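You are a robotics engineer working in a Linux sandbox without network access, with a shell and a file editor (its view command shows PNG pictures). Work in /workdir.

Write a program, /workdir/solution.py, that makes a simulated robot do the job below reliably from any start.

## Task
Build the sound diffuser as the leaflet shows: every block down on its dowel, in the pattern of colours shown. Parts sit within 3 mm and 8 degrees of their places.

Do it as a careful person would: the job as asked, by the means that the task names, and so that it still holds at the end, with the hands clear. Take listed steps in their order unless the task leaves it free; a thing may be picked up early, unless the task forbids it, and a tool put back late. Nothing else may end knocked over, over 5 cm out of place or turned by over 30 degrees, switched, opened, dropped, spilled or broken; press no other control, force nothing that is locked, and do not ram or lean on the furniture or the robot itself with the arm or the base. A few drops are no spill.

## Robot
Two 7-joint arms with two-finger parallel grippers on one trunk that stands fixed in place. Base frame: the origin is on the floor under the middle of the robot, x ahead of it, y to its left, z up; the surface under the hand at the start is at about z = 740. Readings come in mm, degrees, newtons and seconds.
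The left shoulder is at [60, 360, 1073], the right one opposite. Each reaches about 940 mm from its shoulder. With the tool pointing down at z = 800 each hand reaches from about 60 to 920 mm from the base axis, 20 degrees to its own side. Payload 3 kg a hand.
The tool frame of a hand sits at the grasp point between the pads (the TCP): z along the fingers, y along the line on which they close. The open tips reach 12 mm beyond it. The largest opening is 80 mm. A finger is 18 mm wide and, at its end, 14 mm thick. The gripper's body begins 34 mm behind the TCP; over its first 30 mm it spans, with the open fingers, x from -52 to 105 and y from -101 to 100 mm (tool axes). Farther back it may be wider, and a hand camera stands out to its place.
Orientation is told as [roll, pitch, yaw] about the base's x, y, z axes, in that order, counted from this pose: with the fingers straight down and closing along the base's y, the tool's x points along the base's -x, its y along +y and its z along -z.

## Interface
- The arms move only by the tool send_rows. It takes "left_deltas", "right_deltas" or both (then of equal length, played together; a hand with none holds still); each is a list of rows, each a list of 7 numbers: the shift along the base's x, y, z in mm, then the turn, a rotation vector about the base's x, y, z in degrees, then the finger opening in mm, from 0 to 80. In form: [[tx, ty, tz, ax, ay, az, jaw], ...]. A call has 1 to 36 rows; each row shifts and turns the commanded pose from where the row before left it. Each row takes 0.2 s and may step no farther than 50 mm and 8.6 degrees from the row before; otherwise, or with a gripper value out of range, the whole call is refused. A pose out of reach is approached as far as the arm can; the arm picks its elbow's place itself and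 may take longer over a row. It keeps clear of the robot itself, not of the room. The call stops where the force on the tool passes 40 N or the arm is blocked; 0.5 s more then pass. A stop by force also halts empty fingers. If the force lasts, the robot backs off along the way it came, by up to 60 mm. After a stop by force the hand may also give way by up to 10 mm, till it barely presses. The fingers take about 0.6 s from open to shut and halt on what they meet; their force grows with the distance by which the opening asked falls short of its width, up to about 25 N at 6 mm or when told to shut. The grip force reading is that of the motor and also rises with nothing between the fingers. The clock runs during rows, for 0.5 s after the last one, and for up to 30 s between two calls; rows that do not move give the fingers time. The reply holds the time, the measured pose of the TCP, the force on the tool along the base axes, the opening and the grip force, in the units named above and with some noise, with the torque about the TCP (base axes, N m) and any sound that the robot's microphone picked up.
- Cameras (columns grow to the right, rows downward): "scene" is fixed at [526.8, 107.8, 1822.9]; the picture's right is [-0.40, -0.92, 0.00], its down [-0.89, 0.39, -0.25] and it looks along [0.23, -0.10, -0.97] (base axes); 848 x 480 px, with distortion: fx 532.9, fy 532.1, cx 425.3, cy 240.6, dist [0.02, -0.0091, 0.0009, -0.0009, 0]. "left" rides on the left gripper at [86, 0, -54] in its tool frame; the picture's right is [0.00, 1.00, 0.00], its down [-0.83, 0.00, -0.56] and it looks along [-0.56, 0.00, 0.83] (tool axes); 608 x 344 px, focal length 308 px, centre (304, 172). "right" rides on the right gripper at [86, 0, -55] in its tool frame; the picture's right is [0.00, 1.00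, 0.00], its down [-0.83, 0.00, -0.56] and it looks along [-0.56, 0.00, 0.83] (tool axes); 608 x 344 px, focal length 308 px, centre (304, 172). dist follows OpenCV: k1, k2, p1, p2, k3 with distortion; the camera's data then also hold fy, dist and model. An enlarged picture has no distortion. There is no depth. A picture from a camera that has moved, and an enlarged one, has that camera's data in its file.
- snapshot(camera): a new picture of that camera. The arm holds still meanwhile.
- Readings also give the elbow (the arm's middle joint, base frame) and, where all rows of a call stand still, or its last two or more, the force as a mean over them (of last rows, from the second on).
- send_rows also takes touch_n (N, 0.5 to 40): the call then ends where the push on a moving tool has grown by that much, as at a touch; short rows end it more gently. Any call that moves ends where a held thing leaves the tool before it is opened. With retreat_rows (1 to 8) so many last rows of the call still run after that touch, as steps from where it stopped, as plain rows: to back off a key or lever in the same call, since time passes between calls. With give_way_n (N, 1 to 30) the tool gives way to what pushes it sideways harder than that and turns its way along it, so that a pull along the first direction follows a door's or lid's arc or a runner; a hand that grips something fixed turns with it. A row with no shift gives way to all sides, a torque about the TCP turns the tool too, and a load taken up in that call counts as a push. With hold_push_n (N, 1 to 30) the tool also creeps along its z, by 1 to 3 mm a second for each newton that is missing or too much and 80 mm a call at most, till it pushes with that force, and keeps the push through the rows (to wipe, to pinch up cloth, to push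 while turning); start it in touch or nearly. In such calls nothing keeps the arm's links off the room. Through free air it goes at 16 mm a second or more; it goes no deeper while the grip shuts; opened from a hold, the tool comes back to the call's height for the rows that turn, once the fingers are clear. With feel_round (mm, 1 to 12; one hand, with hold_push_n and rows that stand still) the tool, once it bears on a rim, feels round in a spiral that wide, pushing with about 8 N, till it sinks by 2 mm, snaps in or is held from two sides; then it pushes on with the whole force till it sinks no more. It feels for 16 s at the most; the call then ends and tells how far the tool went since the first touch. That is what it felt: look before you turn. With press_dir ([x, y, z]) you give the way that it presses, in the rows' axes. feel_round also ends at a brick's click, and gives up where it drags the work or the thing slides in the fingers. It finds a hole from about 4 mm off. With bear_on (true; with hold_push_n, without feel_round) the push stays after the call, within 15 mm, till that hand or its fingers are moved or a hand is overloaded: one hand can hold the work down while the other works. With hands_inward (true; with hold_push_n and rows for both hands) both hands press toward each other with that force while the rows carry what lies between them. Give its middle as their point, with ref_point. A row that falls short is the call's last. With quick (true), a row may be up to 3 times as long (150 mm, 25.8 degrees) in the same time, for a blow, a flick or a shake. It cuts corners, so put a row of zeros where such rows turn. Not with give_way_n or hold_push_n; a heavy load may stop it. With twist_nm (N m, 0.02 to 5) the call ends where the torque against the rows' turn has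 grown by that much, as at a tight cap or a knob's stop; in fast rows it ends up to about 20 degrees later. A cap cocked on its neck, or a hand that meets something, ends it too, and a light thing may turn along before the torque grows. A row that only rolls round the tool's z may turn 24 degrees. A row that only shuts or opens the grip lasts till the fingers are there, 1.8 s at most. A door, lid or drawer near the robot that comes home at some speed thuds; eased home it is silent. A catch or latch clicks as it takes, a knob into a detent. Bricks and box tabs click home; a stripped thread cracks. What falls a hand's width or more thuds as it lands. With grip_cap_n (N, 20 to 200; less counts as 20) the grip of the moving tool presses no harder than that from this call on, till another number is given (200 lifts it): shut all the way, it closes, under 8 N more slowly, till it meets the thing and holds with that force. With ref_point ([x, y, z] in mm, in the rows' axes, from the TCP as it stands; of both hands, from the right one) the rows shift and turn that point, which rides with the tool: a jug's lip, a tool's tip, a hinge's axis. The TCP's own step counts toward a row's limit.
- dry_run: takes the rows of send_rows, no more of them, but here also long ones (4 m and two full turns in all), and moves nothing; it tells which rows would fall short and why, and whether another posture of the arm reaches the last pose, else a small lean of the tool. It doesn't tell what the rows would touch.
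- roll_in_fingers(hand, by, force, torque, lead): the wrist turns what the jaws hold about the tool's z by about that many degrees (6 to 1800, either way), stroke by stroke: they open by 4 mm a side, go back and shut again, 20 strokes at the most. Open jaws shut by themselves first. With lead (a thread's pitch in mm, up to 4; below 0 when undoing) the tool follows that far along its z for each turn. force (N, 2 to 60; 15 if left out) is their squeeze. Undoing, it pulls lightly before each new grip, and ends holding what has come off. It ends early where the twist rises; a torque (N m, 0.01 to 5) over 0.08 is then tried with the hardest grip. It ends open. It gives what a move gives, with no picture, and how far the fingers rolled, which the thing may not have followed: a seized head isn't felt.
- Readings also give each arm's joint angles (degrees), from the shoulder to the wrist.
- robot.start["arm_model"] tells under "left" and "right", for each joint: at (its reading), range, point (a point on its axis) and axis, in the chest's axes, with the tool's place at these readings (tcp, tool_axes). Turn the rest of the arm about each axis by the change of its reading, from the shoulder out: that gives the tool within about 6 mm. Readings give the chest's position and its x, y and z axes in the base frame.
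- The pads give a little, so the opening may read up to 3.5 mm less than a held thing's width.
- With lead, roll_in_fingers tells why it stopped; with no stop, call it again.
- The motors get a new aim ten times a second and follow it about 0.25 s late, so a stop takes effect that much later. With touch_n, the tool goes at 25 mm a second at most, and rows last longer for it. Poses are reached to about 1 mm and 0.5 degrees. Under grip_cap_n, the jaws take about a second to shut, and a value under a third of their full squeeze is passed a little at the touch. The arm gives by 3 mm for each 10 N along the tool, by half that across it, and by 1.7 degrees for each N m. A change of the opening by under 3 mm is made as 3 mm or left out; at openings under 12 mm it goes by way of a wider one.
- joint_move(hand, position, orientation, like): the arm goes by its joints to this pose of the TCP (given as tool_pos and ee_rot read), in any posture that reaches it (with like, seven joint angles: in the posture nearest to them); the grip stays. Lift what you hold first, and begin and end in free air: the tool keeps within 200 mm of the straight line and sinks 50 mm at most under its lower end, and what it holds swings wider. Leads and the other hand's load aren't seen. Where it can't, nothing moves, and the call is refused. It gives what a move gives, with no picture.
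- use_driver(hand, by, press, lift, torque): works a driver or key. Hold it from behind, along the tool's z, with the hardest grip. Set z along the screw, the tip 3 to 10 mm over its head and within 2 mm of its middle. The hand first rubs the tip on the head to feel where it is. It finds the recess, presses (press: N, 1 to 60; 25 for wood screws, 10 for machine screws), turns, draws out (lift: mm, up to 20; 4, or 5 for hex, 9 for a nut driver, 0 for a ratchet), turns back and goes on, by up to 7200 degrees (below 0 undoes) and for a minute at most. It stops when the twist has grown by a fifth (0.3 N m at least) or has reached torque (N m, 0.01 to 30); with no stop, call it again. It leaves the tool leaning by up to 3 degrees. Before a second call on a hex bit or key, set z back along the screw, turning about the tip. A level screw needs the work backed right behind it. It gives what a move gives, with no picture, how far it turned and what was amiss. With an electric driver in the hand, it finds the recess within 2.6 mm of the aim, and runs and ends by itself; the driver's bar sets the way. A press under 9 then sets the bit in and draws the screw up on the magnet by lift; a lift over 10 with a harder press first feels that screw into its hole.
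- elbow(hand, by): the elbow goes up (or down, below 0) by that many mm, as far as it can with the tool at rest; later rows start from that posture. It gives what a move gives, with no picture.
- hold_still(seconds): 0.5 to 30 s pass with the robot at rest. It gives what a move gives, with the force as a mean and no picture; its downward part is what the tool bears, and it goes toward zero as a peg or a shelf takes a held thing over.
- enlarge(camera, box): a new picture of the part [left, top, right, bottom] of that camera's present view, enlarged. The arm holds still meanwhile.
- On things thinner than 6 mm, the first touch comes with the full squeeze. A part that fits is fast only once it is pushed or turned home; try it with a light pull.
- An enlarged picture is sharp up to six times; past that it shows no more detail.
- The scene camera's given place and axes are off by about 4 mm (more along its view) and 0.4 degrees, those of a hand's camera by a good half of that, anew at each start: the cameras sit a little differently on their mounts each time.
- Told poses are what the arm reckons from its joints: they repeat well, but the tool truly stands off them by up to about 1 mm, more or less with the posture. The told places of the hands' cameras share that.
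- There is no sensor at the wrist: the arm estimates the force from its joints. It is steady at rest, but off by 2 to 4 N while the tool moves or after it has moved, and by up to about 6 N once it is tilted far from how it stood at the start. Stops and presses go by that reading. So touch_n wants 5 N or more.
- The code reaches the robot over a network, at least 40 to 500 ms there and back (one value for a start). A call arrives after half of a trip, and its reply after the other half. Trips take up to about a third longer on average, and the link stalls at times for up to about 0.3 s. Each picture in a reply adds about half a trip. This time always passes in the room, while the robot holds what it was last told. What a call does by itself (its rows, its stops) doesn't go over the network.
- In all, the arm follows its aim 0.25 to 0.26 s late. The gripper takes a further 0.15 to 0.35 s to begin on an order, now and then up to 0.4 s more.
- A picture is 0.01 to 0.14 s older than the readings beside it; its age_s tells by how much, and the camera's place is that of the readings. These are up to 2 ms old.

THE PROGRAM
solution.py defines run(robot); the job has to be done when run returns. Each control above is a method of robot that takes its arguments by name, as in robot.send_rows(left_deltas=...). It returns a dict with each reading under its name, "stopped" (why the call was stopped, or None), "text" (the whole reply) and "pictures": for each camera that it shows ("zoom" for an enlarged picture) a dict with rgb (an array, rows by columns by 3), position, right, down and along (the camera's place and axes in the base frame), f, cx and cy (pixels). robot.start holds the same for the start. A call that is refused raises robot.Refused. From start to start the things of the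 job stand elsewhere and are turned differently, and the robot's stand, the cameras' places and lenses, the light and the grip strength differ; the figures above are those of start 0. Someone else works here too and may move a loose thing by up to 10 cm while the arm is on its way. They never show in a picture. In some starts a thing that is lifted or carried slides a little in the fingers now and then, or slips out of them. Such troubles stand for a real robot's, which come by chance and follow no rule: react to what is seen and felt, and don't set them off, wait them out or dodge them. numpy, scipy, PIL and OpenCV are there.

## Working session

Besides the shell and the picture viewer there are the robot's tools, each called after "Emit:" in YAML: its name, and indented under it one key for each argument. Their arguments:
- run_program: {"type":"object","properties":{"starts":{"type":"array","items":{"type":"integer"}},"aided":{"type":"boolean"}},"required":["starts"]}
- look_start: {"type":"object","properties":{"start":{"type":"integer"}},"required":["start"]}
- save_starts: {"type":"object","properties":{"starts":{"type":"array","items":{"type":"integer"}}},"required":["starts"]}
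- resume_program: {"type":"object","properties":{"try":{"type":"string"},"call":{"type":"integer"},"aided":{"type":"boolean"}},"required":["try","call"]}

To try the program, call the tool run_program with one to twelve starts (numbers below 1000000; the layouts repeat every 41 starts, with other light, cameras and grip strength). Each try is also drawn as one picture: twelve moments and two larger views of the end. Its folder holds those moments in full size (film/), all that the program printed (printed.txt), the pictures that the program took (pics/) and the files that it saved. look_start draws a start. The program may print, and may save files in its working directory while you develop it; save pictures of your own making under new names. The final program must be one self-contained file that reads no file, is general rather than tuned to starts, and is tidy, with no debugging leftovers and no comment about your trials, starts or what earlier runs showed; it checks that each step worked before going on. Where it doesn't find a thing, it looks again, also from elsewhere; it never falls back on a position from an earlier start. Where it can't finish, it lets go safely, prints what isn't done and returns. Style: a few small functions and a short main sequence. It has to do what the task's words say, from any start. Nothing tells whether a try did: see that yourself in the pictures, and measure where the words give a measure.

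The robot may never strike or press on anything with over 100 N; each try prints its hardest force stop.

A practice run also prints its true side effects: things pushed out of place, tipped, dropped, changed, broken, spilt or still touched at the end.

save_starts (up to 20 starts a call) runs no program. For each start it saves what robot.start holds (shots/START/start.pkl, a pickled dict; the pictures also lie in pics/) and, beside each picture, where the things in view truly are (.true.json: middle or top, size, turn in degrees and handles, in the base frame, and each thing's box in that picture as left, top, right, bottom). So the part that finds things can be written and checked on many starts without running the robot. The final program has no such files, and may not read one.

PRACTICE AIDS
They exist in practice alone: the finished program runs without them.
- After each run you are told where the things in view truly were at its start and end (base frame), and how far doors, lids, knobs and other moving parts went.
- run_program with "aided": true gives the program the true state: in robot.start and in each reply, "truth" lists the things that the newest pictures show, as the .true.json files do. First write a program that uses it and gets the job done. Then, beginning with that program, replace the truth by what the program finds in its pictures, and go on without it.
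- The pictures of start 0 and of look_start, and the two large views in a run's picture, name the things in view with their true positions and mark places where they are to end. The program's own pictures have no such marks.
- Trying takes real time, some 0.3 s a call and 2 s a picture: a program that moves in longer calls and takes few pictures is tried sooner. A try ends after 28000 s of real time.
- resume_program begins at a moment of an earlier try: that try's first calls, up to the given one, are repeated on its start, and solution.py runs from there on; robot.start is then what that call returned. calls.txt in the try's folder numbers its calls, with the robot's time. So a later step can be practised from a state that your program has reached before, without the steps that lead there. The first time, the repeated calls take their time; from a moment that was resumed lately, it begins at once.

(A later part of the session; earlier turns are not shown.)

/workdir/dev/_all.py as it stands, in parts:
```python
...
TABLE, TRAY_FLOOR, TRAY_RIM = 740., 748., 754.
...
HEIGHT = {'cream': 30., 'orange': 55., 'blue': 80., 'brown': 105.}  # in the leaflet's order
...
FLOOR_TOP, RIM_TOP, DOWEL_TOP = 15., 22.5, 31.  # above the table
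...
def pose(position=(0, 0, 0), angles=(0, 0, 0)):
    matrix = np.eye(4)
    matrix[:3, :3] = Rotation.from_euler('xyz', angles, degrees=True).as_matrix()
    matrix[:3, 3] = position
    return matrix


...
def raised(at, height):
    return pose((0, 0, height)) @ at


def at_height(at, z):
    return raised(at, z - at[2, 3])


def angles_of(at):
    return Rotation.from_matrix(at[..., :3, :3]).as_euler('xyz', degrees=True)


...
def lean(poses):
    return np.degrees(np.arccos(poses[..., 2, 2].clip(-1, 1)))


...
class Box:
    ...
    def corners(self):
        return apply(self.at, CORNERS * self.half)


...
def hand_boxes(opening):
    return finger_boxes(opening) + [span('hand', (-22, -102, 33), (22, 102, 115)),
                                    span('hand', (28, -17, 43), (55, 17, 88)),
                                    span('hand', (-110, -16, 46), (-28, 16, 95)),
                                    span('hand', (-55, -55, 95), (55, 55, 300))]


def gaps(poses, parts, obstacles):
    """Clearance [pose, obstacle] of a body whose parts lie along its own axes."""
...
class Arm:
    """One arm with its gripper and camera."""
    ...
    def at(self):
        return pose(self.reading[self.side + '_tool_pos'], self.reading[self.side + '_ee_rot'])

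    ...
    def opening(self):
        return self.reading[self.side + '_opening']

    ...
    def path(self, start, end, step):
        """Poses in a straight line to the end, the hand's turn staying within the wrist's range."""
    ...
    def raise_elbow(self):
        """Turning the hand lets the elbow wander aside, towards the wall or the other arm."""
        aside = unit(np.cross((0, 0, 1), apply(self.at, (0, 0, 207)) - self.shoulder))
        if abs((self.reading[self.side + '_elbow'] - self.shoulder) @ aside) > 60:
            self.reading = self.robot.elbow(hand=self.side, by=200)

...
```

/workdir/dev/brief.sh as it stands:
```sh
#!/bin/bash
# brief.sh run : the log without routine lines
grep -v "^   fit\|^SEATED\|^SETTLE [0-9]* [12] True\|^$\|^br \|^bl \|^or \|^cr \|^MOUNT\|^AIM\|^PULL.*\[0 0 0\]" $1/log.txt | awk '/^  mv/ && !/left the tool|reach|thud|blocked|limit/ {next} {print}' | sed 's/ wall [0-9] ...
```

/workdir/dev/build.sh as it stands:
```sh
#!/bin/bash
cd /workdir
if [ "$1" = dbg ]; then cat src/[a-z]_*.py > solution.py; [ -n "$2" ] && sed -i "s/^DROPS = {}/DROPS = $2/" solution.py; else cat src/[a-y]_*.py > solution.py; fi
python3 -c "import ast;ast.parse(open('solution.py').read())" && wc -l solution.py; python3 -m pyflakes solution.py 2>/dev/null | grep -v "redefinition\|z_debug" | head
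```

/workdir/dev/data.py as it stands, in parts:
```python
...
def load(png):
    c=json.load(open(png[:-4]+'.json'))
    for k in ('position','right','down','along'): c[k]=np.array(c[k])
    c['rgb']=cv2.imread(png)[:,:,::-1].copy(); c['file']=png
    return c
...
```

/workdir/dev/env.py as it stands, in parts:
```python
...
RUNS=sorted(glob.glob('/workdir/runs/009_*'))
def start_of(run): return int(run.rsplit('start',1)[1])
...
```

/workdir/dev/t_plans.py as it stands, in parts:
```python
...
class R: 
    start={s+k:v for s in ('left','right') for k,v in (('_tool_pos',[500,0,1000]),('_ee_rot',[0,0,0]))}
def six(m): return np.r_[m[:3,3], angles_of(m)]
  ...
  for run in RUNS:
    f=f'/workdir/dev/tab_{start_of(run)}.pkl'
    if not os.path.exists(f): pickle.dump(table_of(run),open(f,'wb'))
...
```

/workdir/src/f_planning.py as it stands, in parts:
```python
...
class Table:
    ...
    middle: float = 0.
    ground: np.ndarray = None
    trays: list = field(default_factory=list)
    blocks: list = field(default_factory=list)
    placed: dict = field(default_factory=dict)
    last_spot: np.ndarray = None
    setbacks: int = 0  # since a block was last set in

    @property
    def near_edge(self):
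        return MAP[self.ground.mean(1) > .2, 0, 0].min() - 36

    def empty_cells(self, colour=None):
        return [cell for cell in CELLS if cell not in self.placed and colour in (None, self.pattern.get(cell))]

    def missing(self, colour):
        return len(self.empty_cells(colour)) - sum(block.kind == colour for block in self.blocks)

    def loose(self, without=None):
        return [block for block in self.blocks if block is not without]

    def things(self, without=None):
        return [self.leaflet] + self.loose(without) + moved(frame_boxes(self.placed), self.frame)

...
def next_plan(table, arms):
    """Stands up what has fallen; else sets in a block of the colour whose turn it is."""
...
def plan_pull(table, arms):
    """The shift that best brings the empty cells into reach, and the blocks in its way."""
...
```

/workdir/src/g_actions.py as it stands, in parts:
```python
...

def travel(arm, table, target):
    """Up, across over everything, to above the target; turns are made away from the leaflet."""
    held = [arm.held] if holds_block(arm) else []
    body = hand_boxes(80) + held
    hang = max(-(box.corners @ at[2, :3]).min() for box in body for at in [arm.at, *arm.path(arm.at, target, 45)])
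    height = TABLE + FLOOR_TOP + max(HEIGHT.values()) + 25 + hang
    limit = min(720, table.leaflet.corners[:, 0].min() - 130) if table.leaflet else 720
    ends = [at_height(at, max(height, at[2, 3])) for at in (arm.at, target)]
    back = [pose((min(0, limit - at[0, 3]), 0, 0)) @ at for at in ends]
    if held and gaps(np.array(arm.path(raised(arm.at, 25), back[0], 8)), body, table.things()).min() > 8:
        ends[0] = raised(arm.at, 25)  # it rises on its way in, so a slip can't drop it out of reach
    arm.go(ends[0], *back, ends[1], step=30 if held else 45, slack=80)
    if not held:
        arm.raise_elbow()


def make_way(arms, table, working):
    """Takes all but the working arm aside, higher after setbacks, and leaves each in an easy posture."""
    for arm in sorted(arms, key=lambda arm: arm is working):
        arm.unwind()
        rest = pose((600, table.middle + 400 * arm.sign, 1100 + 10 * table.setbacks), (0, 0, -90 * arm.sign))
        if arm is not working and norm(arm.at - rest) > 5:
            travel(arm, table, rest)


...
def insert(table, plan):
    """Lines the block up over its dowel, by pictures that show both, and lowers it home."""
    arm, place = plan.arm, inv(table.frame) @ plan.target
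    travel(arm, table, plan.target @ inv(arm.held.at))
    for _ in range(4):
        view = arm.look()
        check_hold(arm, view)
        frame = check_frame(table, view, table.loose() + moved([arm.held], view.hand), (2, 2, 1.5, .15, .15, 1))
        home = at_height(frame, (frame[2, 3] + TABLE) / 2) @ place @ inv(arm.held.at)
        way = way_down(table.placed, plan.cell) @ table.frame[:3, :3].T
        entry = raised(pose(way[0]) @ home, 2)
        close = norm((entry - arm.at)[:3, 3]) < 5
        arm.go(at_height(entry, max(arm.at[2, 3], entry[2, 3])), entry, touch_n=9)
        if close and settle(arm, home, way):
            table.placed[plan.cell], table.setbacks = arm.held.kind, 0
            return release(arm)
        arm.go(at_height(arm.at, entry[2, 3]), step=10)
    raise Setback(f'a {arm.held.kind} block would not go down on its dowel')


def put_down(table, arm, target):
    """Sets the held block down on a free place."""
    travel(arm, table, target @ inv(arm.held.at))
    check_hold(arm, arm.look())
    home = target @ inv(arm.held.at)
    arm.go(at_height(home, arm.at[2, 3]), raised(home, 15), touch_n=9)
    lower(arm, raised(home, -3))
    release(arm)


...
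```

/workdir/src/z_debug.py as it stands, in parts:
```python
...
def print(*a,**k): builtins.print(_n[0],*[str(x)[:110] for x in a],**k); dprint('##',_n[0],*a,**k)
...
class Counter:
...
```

```bash
cd /workdir; ls runs/025_start24/ | grep -v "\.pkl" ; ls runs/025_start24/film; for s in 24 25 28 29; do dev/brief.sh runs/025_start$s 150 | grep -v "^ELBOW\|^PLAN.*lean 0>0\|^FRAME\|^SURVEY\|^##"; echo; done | head -90
```

```text
calls.txt
film
film.png
log.txt
pics
printed.txt
solution.py
00_0s.png
01_26s.png
02_104s.png
03_143s.png
04_198s.png
05_281s.png
06_354s.png
07_511s.png
08_640s.png
09_789s.png
10_1109s.png
11_1173s.png
PULL [ 762.88 69.23 740 0 0 -127.57] [-90 0 0] []
SETTLE 80 3 True -0.2
 mv 139 r t348 [582 -66.6 931.4 0.3 0.1 43.2] err [ -3.2 -75.8 0.6] F [-2.1, -2.1, 0.7] w 0.0 the held thing left the tool; the comm ['heard: thud']
STRAY 174 orange [ 585 -105 761.] 6 or 0.94 [ 580 -106]; ([ 580  -106  767  -0  -0  38.]), 'lean 0', 'hole 0.00 -0.92') 14s
 mv 287 r t690 [ 726.9 -330.1 930.6 -0.2 0.1 40.5] err [ 91.2 -406.4 -25.9] F [-2.3, -0.9, 0.5] w 0.0 the held thing left the tool; the comma 
STRAY 324 blue [ 729 -330 779.] 7 bl 0.91 [ 736 -330]; ([ 736  -330  788  -0  0  40.]), 'lean 0', 'hole 0.00 -0.63') 7s
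 mv 331 r t789 [ 713.7 -299 957 -0.2 -0.1 41.2] err [ 78.2 -374.5 0.9] F [-3.4, -2.6, 0.2] w 0.0 the held thing left the tool; the comma ['heard: thud
STRAY 368 blue [ 720 -330 752.] 7 bl 0.92 [ 723 -330]; ([ 723  -330  788  0  -0  -140.]), 'lean 0', 'hole 0.00 -0.59') 7s

STRAY 39 cream [603 174 752.] 6 cr 0.64 [598 178]; ([598  178  762  1  -0  10.]), 'lean 1', 'hole 0.00 -0.92') 7s
PULL [704.13 -32.79 740 0 0 -96.62] [-75 12 0] []
STRAY 89 cream [ 621 -393 752.] 7 cr 0.60 [ 621 -382]; ([ 621  -382  763  -2  -0  -12.]), 'lean 2', 'hole 0.00 -0.53') 11s
SETTLE 133 5 True -0.7
 mv 148 l t445 [598.3 178.3 872.3 -0 0.2 9.6] err [-77.5 140.3 -39.7] F [0.2, -0.8, 1.4] w 0.0 the held thing left the tool; the comman 
STRAY 182 cream [594 183 752.] 6 cr 0.69 [597 184]; ([597  184  762  1  -0  10.]), 'lean 1', 'hole 0.00 -0.95') 6s
 mv 389 r t1099 [ 769.8 -367.6 926.3 -0.2 -0.2 -0.7] err [ 189.5 -292.3 -55.1] F [-1.3, -0.1, -1.2] w 0.0 the held thing left the tool; the comma 
STRAY 412 brown [ 882 -456 752.] 9 br 0.91 [ 914 -440]; ([ 914  -440  767  -82  -2  109.]), 'lean 82', 'hole 0.00 -0.02') 7s
PLAN 412 right brown [ 914 -440 767.] -> None [ 501 -270 792.] lean 82>0 grip [ 6 43.5 0 ] 22>60 score 8.6
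STRAY 436 brown [ 501 -270 792.5] 6 br 0.81 [ 502 -269]; ([ 502  -269  792  180  -0  -0.]), 'lean 180', 'hole 2.67 0.00') 7s
PLAN 436 right brown [ 502 -269 792.] -> None [ 417 -102 760.] lean 180>90 grip [ 6 -43.5 180 ] 48>42 score -30.2
 mv 443 r t1267 [ 510 -268.8 924.7 0.3 -48 171.2] err [ 85.3 -209.5 -60.9] F [-1.6, -1.4, -0.5] w 0.0 the held thing left the tool; the comma 
STRAY 477 brown [ 522 -267 788.] 6 br 0.70 [ 514 -269]; ([ 514  -269  792  180  -1  -9.]), 'lean 179', 'hole 2.50 0.00') 11s
PLAN 477 right brown [ 514 -269 792.] -> None [ 417 -102 760.] lean 179>90 grip [ 6 -43.5 180 ] 47>42 score -25.5
STRAY 504 brown [ 417 -102 760.] 7 br 0.96 [ 419 -105]; ([ 419  -105  759  56  90  -45.]), 'lean 90', 'hole 0.31 0.00') 7s
PLAN 504 left brown [ 419 -105 759.] -> None [417 297 792.] lean 90>0 grip [-6 43.5 0 ] 42>48 score 11.5
STRAY 526 brown [417 297 792.5] 5 br 0.85 [418 296]; ([418  296  792  -0  -0  -0.]), 'lean 0', 'hole 0.00 -0.30') 6s

PULL [740.27 68.37 740 0 0 26.2 ] [-135 -60 0] []
 mv 45 l t136 [669.8 192.7 908.8 -0 0.4 -36.4] err [ -9.4 102.5 -0.1] F [-1.9, 0.4, 0.4] w 26.4 the held thing left the tool; the comma ['heard: thud'
STRAY 80 cream [630 228 752.] 6 cr 0.63 [629 221]; ([629  221  765  90  24  -85.]), 'lean 90', 'hole 0.43 -0.06') 6s
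PLAN 80 left cream [629 221 765.] -> None [543 213 760.] lean 90>90 grip [-18 9 0.] 24>0 score -33.6
STRAY 105 cream [543 213 760.] 6 cr 0.81 [544 213]; ([ 544  213  759  -164  -89  -60.]), 'lean 91', 'hole 0.15 -0.06') 13s
PLAN 105 left cream [544 213 759.] -> None [459 150 755.] lean 91>0 grip [-12 9 0.] 61>30 score -0.4
STRAY 134 cream [459 150 755.] 7 cr 0.78 [459 150]; ([459  150  755  1  -0  -1.]), 'lean 1', 'hole 0.00 -0.46') 9s
 mv 250 r t626 [ 603 -253 932.7 -0.2 0.1 24.7] err [ 90.5 -216.6 0.4] F [0.5, -0.4, 1.7] w 0.0 the held thing left the tool; the comm ['heard: thud']
STRAY 283 orange [ 648 -267 752.] 6 or 0.79 [ 660 -262]; ([ 660  -262  768  89  1  104.]), 'lean 89', 'hole 0.09 -0.11') 7s
PLAN 283 right orange [ 660 -262 768.] -> None [ 648 -186 768.] lean 89>90 grip [-6 0 0.] 1>0 score -22.6
STRAY 307 orange [ 648 -186 768.] 6 or 0.82 [ 647 -185]; ([ 647  -185  768  -9  -88  142.]), 'lean 88', 'hole -0.11 -0.17') 7s
PLAN 307 right orange [ 647 -185 768.] -> None [ 480 -396 768.] lean 88>0 grip [ 6 18.5 0 ] 28>60 score 8.4
STRAY 329 orange [ 480 -396 767.5] 5 or 0.82 [ 482 -395]; ([ 482  -395  767  1  1  0.]), 'lean 1', 'hole 0.00 -0.85') 6s
 mv 396 r t980 [ 723.3 -369.1 931 0 -0.1 35.4] err [ 82.3 -349 -25.3] F [0.7, 0.3, 1.7] w 8.8 the held thing left the tool; the comma 
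STRAY 431 blue [ 729 -366 752.] 6 bl 0.78 [ 730 -361]; ([ 730  -361  788  -1  -0  39.]), 'lean 1', 'hole 0.00 -0.49') 17s

PULL [662.85 41.01 740 0 0 155.8 ] [-45 -12 0] []
 mv 61 l t166 [ 561.9 -180.7 865.4 -0.1 -11.7 -85.3] err [ -91.8 -238.3 -46.9] F [-0.8, 1.4, -2.2] w 4.2 the held thing left the tool; the comman 
STRAY 94 cream [ 558 -177 752.] 6 cr 0.76 [ 564 -180]; ([ 564  -180  761  -0  -0  4.]), 'lean 0', 'hole 0.00 -0.77') 13s
STRAY 106 cream [ 594 -285 752.] 6 cr 0.68 [ 597 -285]; ([ 597  -285  761  -1  0  80.]), 'lean 1', 'hole 0.00 -0.45') 10s
SETTLE 256 5 True -0.0
 mv 270 r t649 [ 688.3 -159 956.7 0.1 0.2 61.2] err [ -6.3 -106.9 0.5] F [0.8, -0.8, -0.5] w 0.0 the held thing left the tool; the comm ['heard: thud'
STRAY 303 blue [ 693 -186 752.] 5 bl 0.95 [ 681 -183]; ([ 681  -183  787  -0  0  144.]), 'lean 0', 'hole 0.00 -0.38') 6s
```

View /workdir/runs/025_start30/film.png

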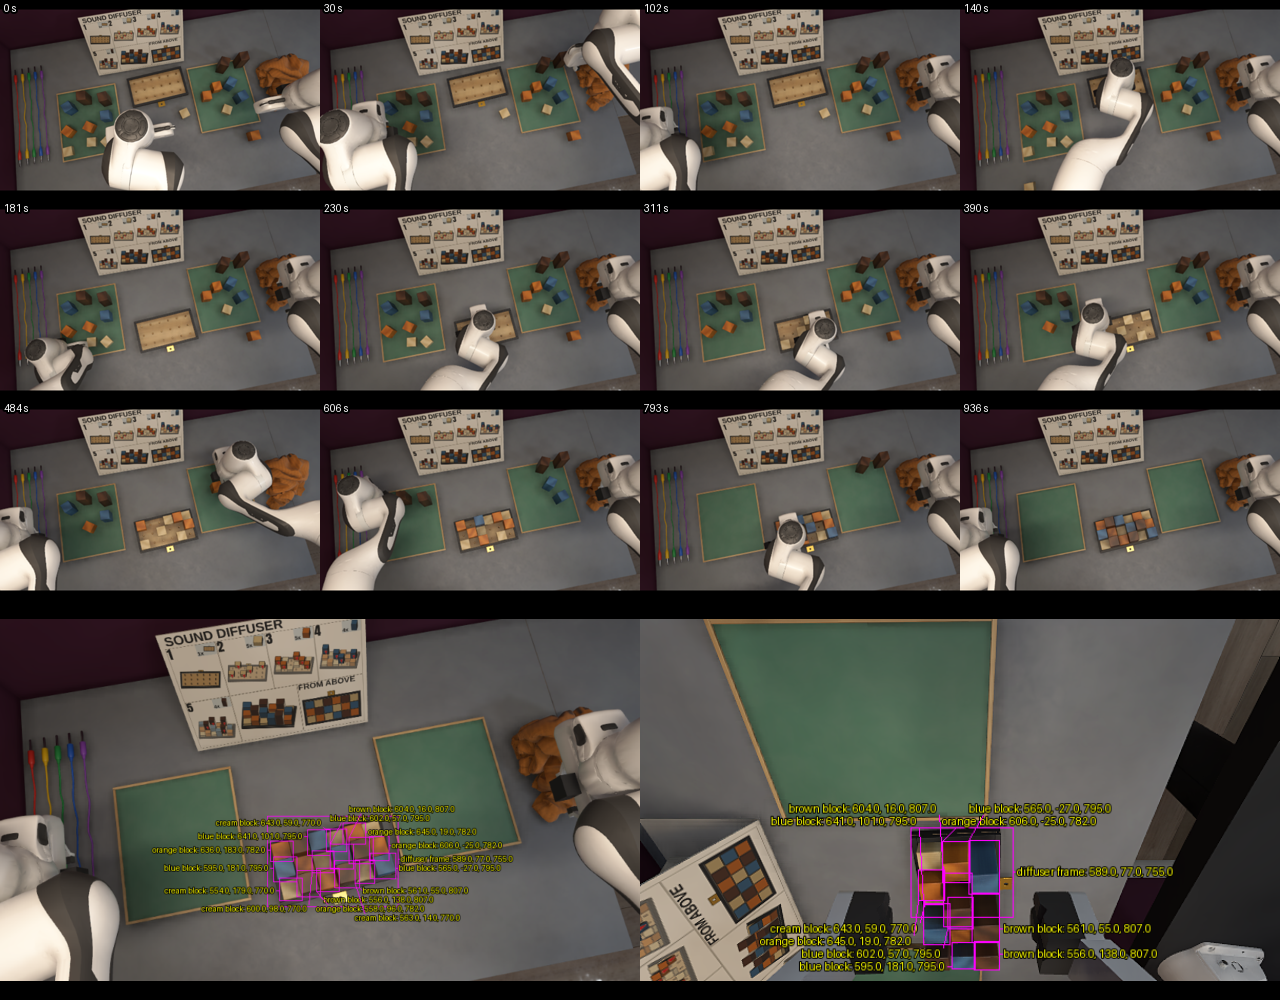

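```bash
cd /workdir; cat > dev/t_land.py <<'E'
import re,glob,numpy as np,sys
num=lambda s:[float(x) for x in re.findall(r'-?\d+\.?\d*',s)]
for f in sorted(glob.glob('/workdir/runs/0[12]*/log.txt')):
    plan=None; slip=None
    for l in open(f):
        if l.startswith('PLAN'): plan=l.split()[3]; src=num(l.split('[')[1].split(']')[0]); lean=re.search(r'lean (\d+)',l); lean=lean and lean.group(1)
        if 'left the tool' in l and l.startswith('  mv'): slip=(plan,src,num(l.split('[')[1].split(']')[0]),lean)
        m=slip and re.search(r'\(array\(\[(.*?)\]\), .lean (\d+)',l)
        if m and l.startswith('STRAY') and l.split()[2]==slip[0]:
            p=num(m.group(1)); d=np.subtract(p[:2],slip[2][:2])
            print(f.split('/')[3],slip[0][:2],'l',slip[3],'from',np.int32(slip[1][:2]),'slip',np.int32(slip[2][:3]),'land',np.int32(p[:3]),'d',np.int32(d),int(np.hypot(*d)),'lean',m.group(2)); slip=None
E
python3 dev/t_land.py | sort -k2,2 -s | grep " bl \| br \| or "
```

```text
019_start10 bl l 90 from [552 219] slip [465 256 941] land [534 274 759] d [68 18] 71 lean 90
019_start10 bl l 90 from [534 274] slip [568 261 957] land [549 267 759] d [-19   5] 20 lean 90
022_start16 bl l 0 from [808 520] slip [776 519 957] land [806 615 765] d [29 96] 100 lean 100
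022_start20 bl l 0 from [ 821 -169] slip [ 819 -158  923] land [ 822 -148  788] d [ 2 10] 11 lean 1
024_start11 bl l 0 from [ 692 -513] slip [ 605 -333  955] land [ 616 -254  768] d [11 79] 79 lean 101
024_start12 bl l 90 from [480   3] slip [474  17 963] land [397  55 759] d [-77  38] 85 lean 90
024_start12 bl l 90 from [397  55] slip [ 502 -108  963] land [ 488 -225  779] d [ -14 -116] 117 lean 0
024_start12 bl l 90 from [481   2] slip [ 466 -251  963] land [ 476 -400  760] d [   9 -148] 148 lean 90
024_start12 bl l 180 from [ 544 -186] slip [ 545 -181  894] land [ 545 -183  779] d [ 0 -1] 1 lean 180
024_start12 bl l 90 from [ 543 -292] slip [ 537 -262  865] land [ 543 -294  759] d [  5 -31] 32 lean 90
024_start23 bl l 0 from [438 -18] slip [438 -16 939] land [396  64 759] d [-42  80] 90 lean 90
024_start23 bl l 104 from [ 612 -119] slip [ 474 -122  913] land [ 525 -129  766] d [50 -6] 50 lean 79
025_start24 bl l 0 from [ 749 -330] slip [ 726 -330  930] land [ 736 -330  788] d [9 0] 9 lean 0
025_start24 bl l 0 from [ 736 -330] slip [ 713 -299  957] land [ 723 -330  788] d [  9 -31] 32 lean 0
025_start28 bl l 0 from [ 737 -370] slip [ 723 -369  931] land [ 730 -361  788] d [6 8] 10 lean 1
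025_start29 bl l 0 from [ 673 -371] slip [ 688 -159  956] land [ 681 -183  787] d [ -7 -24] 25 lean 0
015_start4 br l 0 from [ 759 -264] slip [ 660 -253  979] land [ 707 -264  799] d [ 46 -10] 47 lean 0
015_start4 br l 0 from [ 628 -370] slip [ 625 -350  981] land [ 628 -365  800] d [  2 -15] 15 lean 0
018_start7 br l 90 from [543 277] slip [445 247 982] land [470 347 759] d [ 24 100] 102 lean 90
019_start10 br l 0 from [828 384] slip [525 279 980] land [445 264 760] d [-80 -15] 81 lean 90
019_start10 br l 0 from [ 885 -342] slip [ 696 -273  982] land [ 590 -347  768] d [-106  -73] 128 lean 100
019_start12 br l 0 from [862 393] slip [720 390 980] land [675 390 767] d [-45   0] 45 lean 90
019_start12 br l 90 from [675 390] slip [446 218 937] land [538 320 759] d [ 91 101] 136 lean 90
022_start18 br l 0 from [ 662 -169] slip [ 459 -185  913] land [ 362 -166  760] d [-97  19] 99 lean 90
022_start18 br l 0 from [ 440 -143] slip [ 440 -143  941] land [ 373 -145  760] d [-67  -1] 67 lean 90
022_start18 br l 0 from [777 331] slip [777 330 948] land [807 249 771] d [ 30 -81] 87 lean 90
022_start20 br l 0 from [ 822 -254] slip [ 821 -252  936] land [ 822 -251  801] d [0 1] 1 lean 0
023_start16 br l 0 from [ 830 -271] slip [664 -68 982] land [ 675 -107  800] d [ 10 -38] 40 lean 0
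024_start11 br l 92 from [607 254] slip [637 222 873] land [608 255 767] d [-29  32] 43 lean 90
024_start12 br l 0 from [862 393] slip [769 394 942] land [726 408 767] d [-43  13] 45 lean 90
025_start25 br l 0 from [ 821 -368] slip [ 769 -367  926] land [ 914 -440  767] d [144 -72] 161 lean 82
025_start25 br l 180 from [ 502 -269] slip [ 510 -268  924] land [ 514 -269  792] d [4 0] 4 lean 179
015_start4 or l 0 from [ 391 -288] slip [ 466 -215  931] land [ 386 -241  758] d [-80 -25] 84 lean 91
018_start5 or l 89 from [609  21] slip [ 417 -189  936] land [420 -44 760] d [  2 145] 145 lean 90
018_start5 or l 90 from [420 -44] slip [421 -63 914] land [ 408 -164  760] d [ -13 -100] 101 lean 90
018_start5 or l 0 from [659 390] slip [707  94 932] land [674 155 769] d [-33  60] 69 lean 76
018_start7 or l 0 from [ 646 -411] slip [ 683 -219  930] land [ 676 -259  774] d [ -7 -39] 40 lean 0
019_start11 or l 89 from [567 153] slip [561 140 931] land [510 193 759] d [-51  52] 73 lean 90
019_start11 or l 90 from [510 193] slip [492 193 906] land [426 209 759] d [-66  15] 67 lean 90
019_start11 or l 0 from [ 396 -312] slip [ 396 -312  904] land [ 384 -255  760] d [-12  57] 59 lean 89
019_start12 or l 0 from [762 464] slip [757 469 925] land [741 477 775] d [-16   8] 18 lean 1
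019_start12 or l 0 from [741 477] slip [734 477 930] land [749 495 775] d [14 17] 22 lean 0
019_start12 or l 89 from [536 259] slip [429 122 931] land [525  26 760] d [ 95 -96] 135 lean 90
023_start12 or l 91 from [ 648 -166] slip [ 661 -177  900] land [ 666 -188  768] d [  4 -10] 11 lean 91
023_start12 or l 91 from [ 666 -188] slip [ 678 -198  884] land [ 691 -211  768] d [ 12 -12] 17 lean 91
024_start11 or l 0 from [692 316] slip [690 311 941] land [692 315 774] d [1 3] 3 lean 0
024_start11 or l 90 from [ 607 -332] slip [ 595 -317  874] land [ 594 -319  767] d [-1 -1] 2 lean 90
024_start23 or l 0 from [725 477] slip [721 476 897] land [720 484 774] d [-1  7] 7 lean 1
025_start24 or l 0 from [ 567 -334] slip [582 -66 931] land [ 580 -106  767] d [ -2 -39] 39 lean 0
025_start28 or l 0 from [ 653 -375] slip [ 603 -253  932] land [ 660 -262  768] d [57 -9] 57 lean 89
```

```bash
cd /workdir; python3 - <<'E'
p='src/g_actions.py'; s=open(p).read()
a=s.index('def travel('); b=s.index('def make_way(')
s=s[:a]+'''def crossing(arm, target, body, zone):
    """Poses high over everything: over the hand, into the zone, across it, and over the target."""
    attitudes = [arm.at, *arm.path(arm.at, target, 45)]
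    hang = max(-(box.corners @ at[2, :3]).min() for box in body for at in attitudes)
    height = TABLE + FLOOR_TOP + max(HEIGHT.values()) + 25 + hang
    ends = [at_height(at, max(height, at[2, 3])) for at in (arm.at, target)]
    inside = [pose((*at[:2, 3].clip(*zone) - at[:2, 3], 0)) @ at for at in ends]
    return ends[0], *inside, ends[1]


def travel(arm, table, target):
    """Takes the empty hand to above the target, turning it away from the leaflet."""
    arm.go(*crossing(arm, target, hand_boxes(80), (-np.inf, (table.far_limit, np.inf))), slack=80)
    arm.raise_elbow()


def carry(arm, table, place):
    """Takes the held block to above a place.

    Where the way is free it stays low till it is well inside the table, since from high up it
    could bounce out of reach.
    """
    body = hand_boxes(arm.opening) + [arm.held]
    zone = (table.near_edge + 220, table.middle - 330), (table.far_limit - 60, table.middle + 330)
    over, top, *rest = crossing(arm, place @ inv(arm.held.at), body, zone)
    low = raised(arm.at, 25)
    ways = [(low, via) for via in (at_height(top, low[2, 3]), low)
            if gaps(np.array([low, *arm.path(low, via, 8), *arm.path(via, top, 8)]), body, table.things()).min() > 8]
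    arm.go(*(ways[0] if ways else [over]), top, *rest, step=30, slack=80)


'''+s[b:]
s=s.replace("    travel(arm, table, plan.target @ inv(arm.held.at))\n","    carry(arm, table, plan.target)\n")
s=s.replace("    travel(arm, table, target @ inv(arm.held.at))\n","    carry(arm, table, target)\n")
open(p,'w').write(s)
p='src/f_planning.py'; s=open(p).read()
s=s.replace('''    def empty_cells(self''','''    @property
    def far_limit(self):
        """How far out a hand can turn freely."""
        return min(720, self.leaflet.corners[:, 0].min() - 130) if self.leaflet else 720

    def empty_cells(self''',1)
open(p,'w').write(s)
E
grep -n "travel(\|carry(" src/*.py
cat > dev/t_carry.py <<'E'
from t_plans import *
import warnings; warnings.simplefilter('ignore')
from collections import Counter
C=Counter()
for run in RUNS[int(sys.argv[1])::2]:
    t=pickle.load(open(f'/workdir/dev/tab_{start_of(run)}.pkl','rb')); arms=[Arm(R,'left'),Arm(R,'right')]
    shift,way=plan_pull(t,arms); t.frame=pose(shift)@t.frame
    print(start_of(run),'edge',t.near_edge,'far %.0f'%t.far_limit,'foot %.0f'%t.leaflet.corners[:,0].min(),end=' ')
    for _ in range(30):
        if not t.empty_cells(): break
        p=next_plan(t,arms); t.blocks.remove(p.block); a=p.arm; h=p.start@p.grip
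        a.reading={a.side+'_tool_pos':h[:3,3],a.side+'_ee_rot':angles_of(h),a.side+'_opening':39.6}; a.held=replace(p.block,at=inv(p.grip))
        def go(*w,**k):
            d=norm((w[-3]-h)[:2,3]); kind='up' if len(w)==4 else 'low' if w[1] is not w[0] else 'diag'
            if d>20: print('%s:%s%.0f'%(p.block.kind[:2],kind,d),end=' '); C[p.block.kind,kind]+=1
        a.go=go; carry(a,t,p.target)
        if p.cell is None: t.blocks.append(replace(p.block,at=p.target))
        else: t.placed[p.cell]=p.block.kind
    print()
print(sorted(C.items()))
E
cd dev; (python3 t_carry.py 0 > /tmp/c0.txt 2>&1 & python3 t_carry.py 1 > /tmp/c1.txt 2>&1; wait); cat /tmp/c0.txt /tmp/c1.txt
```

```text
src/g_actions.py:13:def travel(arm, table, target):
src/g_actions.py:19:def carry(arm, table, place):
src/g_actions.py:40:            travel(arm, table, rest)
src/g_actions.py:65:            travel(arm, table, aside @ pose((x, table.middle + y * arm.sign, z), (0, pitch, yaw)))
src/g_actions.py:83:                travel(arm, table, station)
src/g_actions.py:93:        travel(arm, table, pose((x, table.middle + y, 1100), (0, -22, 0)))
src/g_actions.py:166:    travel(arm, table, withdrawn(block.at @ plan.grip, 40))
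src/g_actions.py:223:    carry(arm, table, plan.target)
src/g_actions.py:242:    carry(arm, table, target)
src/g_actions.py:286:    travel(arm, table, table.frame @ grip)
src/g_actions.py:295:    travel(arm, table, arm.at)
src/z_debug.py:77:    _carry(table,arms,p)
101 edge 342.0 far 720 foot 959 cr:low58 or:low57 or:low94 or:up128 or:low119 or:up126 bl:low95 bl:low101 bl:low220 br:low200 bl:low214 br:low200 br:low215 br:low212 
108 edge 339.0 far 720 foot 950 cr:low33 cr:low23 cr:low25 cr:low63 or:low95 or:low77 or:up138 or:low132 br:up146 br:low215 or:up227 bl:low79 bl:low112 bl:low215 bl:low200 br:low107 br:up198 br:low226 
112 edge 291.0 far 720 foot 932 cr:diag90 or:low59 or:low93 
118 edge 339.0 far 720 foot 962 cr:low21 cr:low39 cr:low46 or:diag102 or:low116 or:low110 or:low65 or:up107 bl:up135 bl:low117 bl:low213 bl:low155 br:low66 br:low181 br:low202 br:low192 
85 edge 339.0 far 720 foot 983 cr:diag70 cr:low36 or:low70 or:diag129 or:low111 or:diag169 or:low120 bl:low70 bl:low94 bl:low186 bl:low214 br:low157 br:low197 br:low208 br:low225 
91 edge 336.0 far 720 foot 962 cr:diag84 cr:low115 or:low128 or:low34 
[(('blue', 'low'), 15), (('blue', 'up'), 1), (('brown', 'low'), 15), (('brown', 'up'), 2), (('cream', 'diag'), 3), (('cream', 'low'), 10), (('orange', 'diag'), 3), (('orange', 'low'), 16), (('orange', 'up'), 5)]
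106 edge 339.0 far 720 foot 970 cr:low52 or:low60 or:low101 or:up97 or:diag125 br:low75 or:low61 bl:low121 bl:low106 bl:low196 bl:low183 br:low204 br:low213 br:low211 
110 edge 336.0 far 720 foot 970 cr:diag43 cr:low52 cr:low47 or:diag129 or:low77 or:low100 or:low87 br:up223 or:low156 bl:low122 bl:low102 bl:low201 bl:low197 br:low171 br:low139 br:low213 br:low227 
115 edge 270.0 far 720 foot 857 cr:low53 cr:low20 cr:low94 or:low84 or:low133 bl:low74 bl:low73 bl:low71 bl:low92 br:low109 br:low113 br:low73 br:low183 
82 edge 339.0 far 720 foot 959 cr:low20 cr:low88 cr:low68 cr:low67 or:low83 or:low65 or:low73 or:low102 or:up157 bl:low129 bl:low134 bl:low185 br:diag204 bl:low208 br:low178 br:low84 br:low231 br:low248 
89 edge 339.0 far 720 foot 952 cr:low23 cr:low89 or:low127 or:low55 or:low90 or:low103 or:low118 bl:low60 bl:low101 bl:low203 bl:low198 br:low177 br:low176 br:low198 br:low213 
94 edge 342.0 far 720 foot 959 cr:low46 cr:low31 or:low63 or:low79 or:low111 or:low107 or:up126 bl:low81 bl:low132 bl:low178 bl:low222 br:low175 br:low195 br:low202 br:low199 
[(('blue', 'low'), 24), (('brown', 'diag'), 1), (('brown', 'low'), 24), (('brown', 'up'), 1), (('cream', 'diag'), 1), (('cream', 'low'), 14), (('orange', 'diag'), 2), (('orange', 'low'), 22), (('orange', 'up'), 3)]
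```

```bash
cd /workdir/dev; timeout 560 python3 t_plans.py 2>&1 | cut -c1-330
```

```text
101 18 mid 111 [780. 122.] [-180  -12    0] 0 grip ('left', array([41.2, 67.2]))
Lcr(11) Lcr(10) Lcr(9) Lcr(9) Rcr(8) Ror(14) Ror/12x6(10) Lor(8) Lor(8) Rorx-11(4) Lbl(14) Rbl(13) Rbl/-24x11(2) Lbr*/-12(16) Lbl/-12(11) Lbr(15) Lbr/-12(12) Rbr/-12(11) Rbr/-12(11) 7s
106 18 mid 55 [765.  72.] [-90   0   0] 0 grip ('left', array([ 41.2, -67.2]))
Rcr(10) Lcr(10) Lcr(5) Lcrx-11(7) Lcr(5) Ror(13) Ror(12) Ror(11) Lor/-12(10) Lbr*(19) Lor(14) Lbl(14) Rbl(14) Lbl(13) Rbl/12x6(6) Lbr(14) Rbr(13) Lbr/-12(12) Rbr/-12(11) 7s
108 18 mid -42 [768.   5.] [-165    0    0] 0 grip ('left', array([129. ,  20.6]))
Rcr(10) Rcr(10) Lcr(10) Lcr(9) Lcr(9) Ror(13) Rorx-6(12) Ror(10) Lor(8) Lbr*(18) Lbr*/12(14) Lor/-24(9) Lbl(14) Rbl(14) Lbl/-12(11) Rbl/12(10) Lbr(14) Lbr(13) Rbr/12(11) Rbr/-12(11) 6s
110 18 mid 54 [739.  69.] [-135  -48    0] 0 grip ('left', array([-129. ,   20.6]))
Lcr(10) Lcr(10) Rcr(9) Lcr(9) Lcrx6(6) Lor(14) Ror(14) Ror(14) Lorx-6(12) Rbr*/24(14) Ror(7) Rbl(14) Lbl(14) Rbl/12(11) Lbl/-24x-11(-1) Lbr(14) Rbr(13) Rbr/-12(11) Lbr/12(11) 5s
112 18 mid 94 [814.  76.] [-210    0    0] 1 Lcr*(18) grip ('left', array([ 0. , 67.2]))
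Lcr(9) Lcrx-6(8) Lcr(8) Lcrx-11(7) Rcr(5) Lor(15) Ror(14) Lorx-6(13) Ror(13) Rorx6(12) Lbl(14) Lbl(14) Rbl(14) Rbl(12) Lbr(14) Lbr(14) Rbr/-12(12) Rbr/-12(11) 5s
115 18 mid -98 [665. -84.] [-105   12    0] 0 grip ('left', array([129. ,  20.6]))
Rcr(11) Lcr(9) Lcr(9) Lcr/12(8) Rcr(4) Ror(14) Lor(14) Lorx-6(12) Ror/12(11) Ror(6) Rbl(14) Rbl(14) Lbl(14) Lblx-6(11) Rbr(14) Rbr(14) Lbr(14) Lbr(13) 4s
118 18 mid 113 [762. 145.] [-165  -24    0] 0 grip ('right', array([-129. ,  -20.6]))
Lcr(11) Lcr(10) Lcr(9) Lcr(9) Rcr(5) Lor(14) Lor(14) Ror(14) Rorx-11(10) Rorx-6(5) Lbl(14) Rbl(14) Lbl/-12(11) Rblx-6(9) Lbr(14) Rbr(13) Lbr/-12(12) Rbr/-12(11) 4s
82 18 mid -38 [794. -54.] [-150    0    0] 0 grip ('right', array([-41.2,  67.2]))
Rcr(11) Rcr(10) Rcr(10) Lcr(10) Lcr(9) Ror(14) Ror(14) Ror(13) Lor(7) Lorx6(7) Rbl(14) Lbl(13) Lbl(13) Rbr*/12x-6(9) Rbl/-12(10) Rbr(14) Rbr(13) Lbr/-24(9) Lbr/24(8) 4s
85 18 mid 56 [794.  61.] [-225    0    0] 0 grip ('left', array([-41.2,  67.2]))
Lcr(11) Lcr(10) Rcr(10) Lcr(9) Rcrx-6(9) Ror(14) Lor(13) Lor(14) Rorx6(11) Ror(12) Lbl(14) Rbl(14) Lbl(13) Rbl/-12x-11(7) Rbr(14) Lbr/-12(12) Lbr/-12(12) Rbr/-12(11) 3s
89 18 mid 11 [723.   5.] [-120    0    0] 0 grip ('left', array([-129. ,  -20.6]))
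Lcr(9) Rcr(9) Rcr/12(8) Lcr(8) Lcr(10) Lor(14) Ror(14) Ror(14) Ror(14) Lorx-6(5) Lbl(14) Rbl(14) Lblx-11(4) Rbl/-12(4) Rbr(13) Lbr(13) Lbr/-12(12) Rbr/12(11) 4s
91 18 mid -43 [779. -47.] [-150   12    0] 1 Rcr*(19) grip ('right', array([  0. , -67.2]))
Lcr(10) Rcr(10) Lcr(10) Rcr(8) Lcrx-11(4) Ror(14) Lor(14) Ror(14) Rorx-6(5) Lbl*(18) Lor/12x11(1) Rbl(14) Rbl(14) Rbl/-12(10) Lblx-6(5) Lbr(14) Rbr/-12(12) Rbr/12(11) Lbr/-12x-6(8) 4s
94 18 mid 86 [723.  82.] [-45   0   0] 0 grip ('left', array([  0. , -67.2]))
Lcr(11) Lcr(10) Lcr(10) Lcr(9) Rcrx-6(8) Ror(14) Ror(14) Lorx-6(13) Lor(8) Ror(6) Lbl(14) Rbl(14) Lblx-6(12) Rbl/-24x11(-1) Lbr(14) Rbr(13) Lbr/-12(12) Rbr/-12(11) 3s
```

```bash
cd /workdir; dev/build.sh dbg
```

```text
1558 solution.py
```

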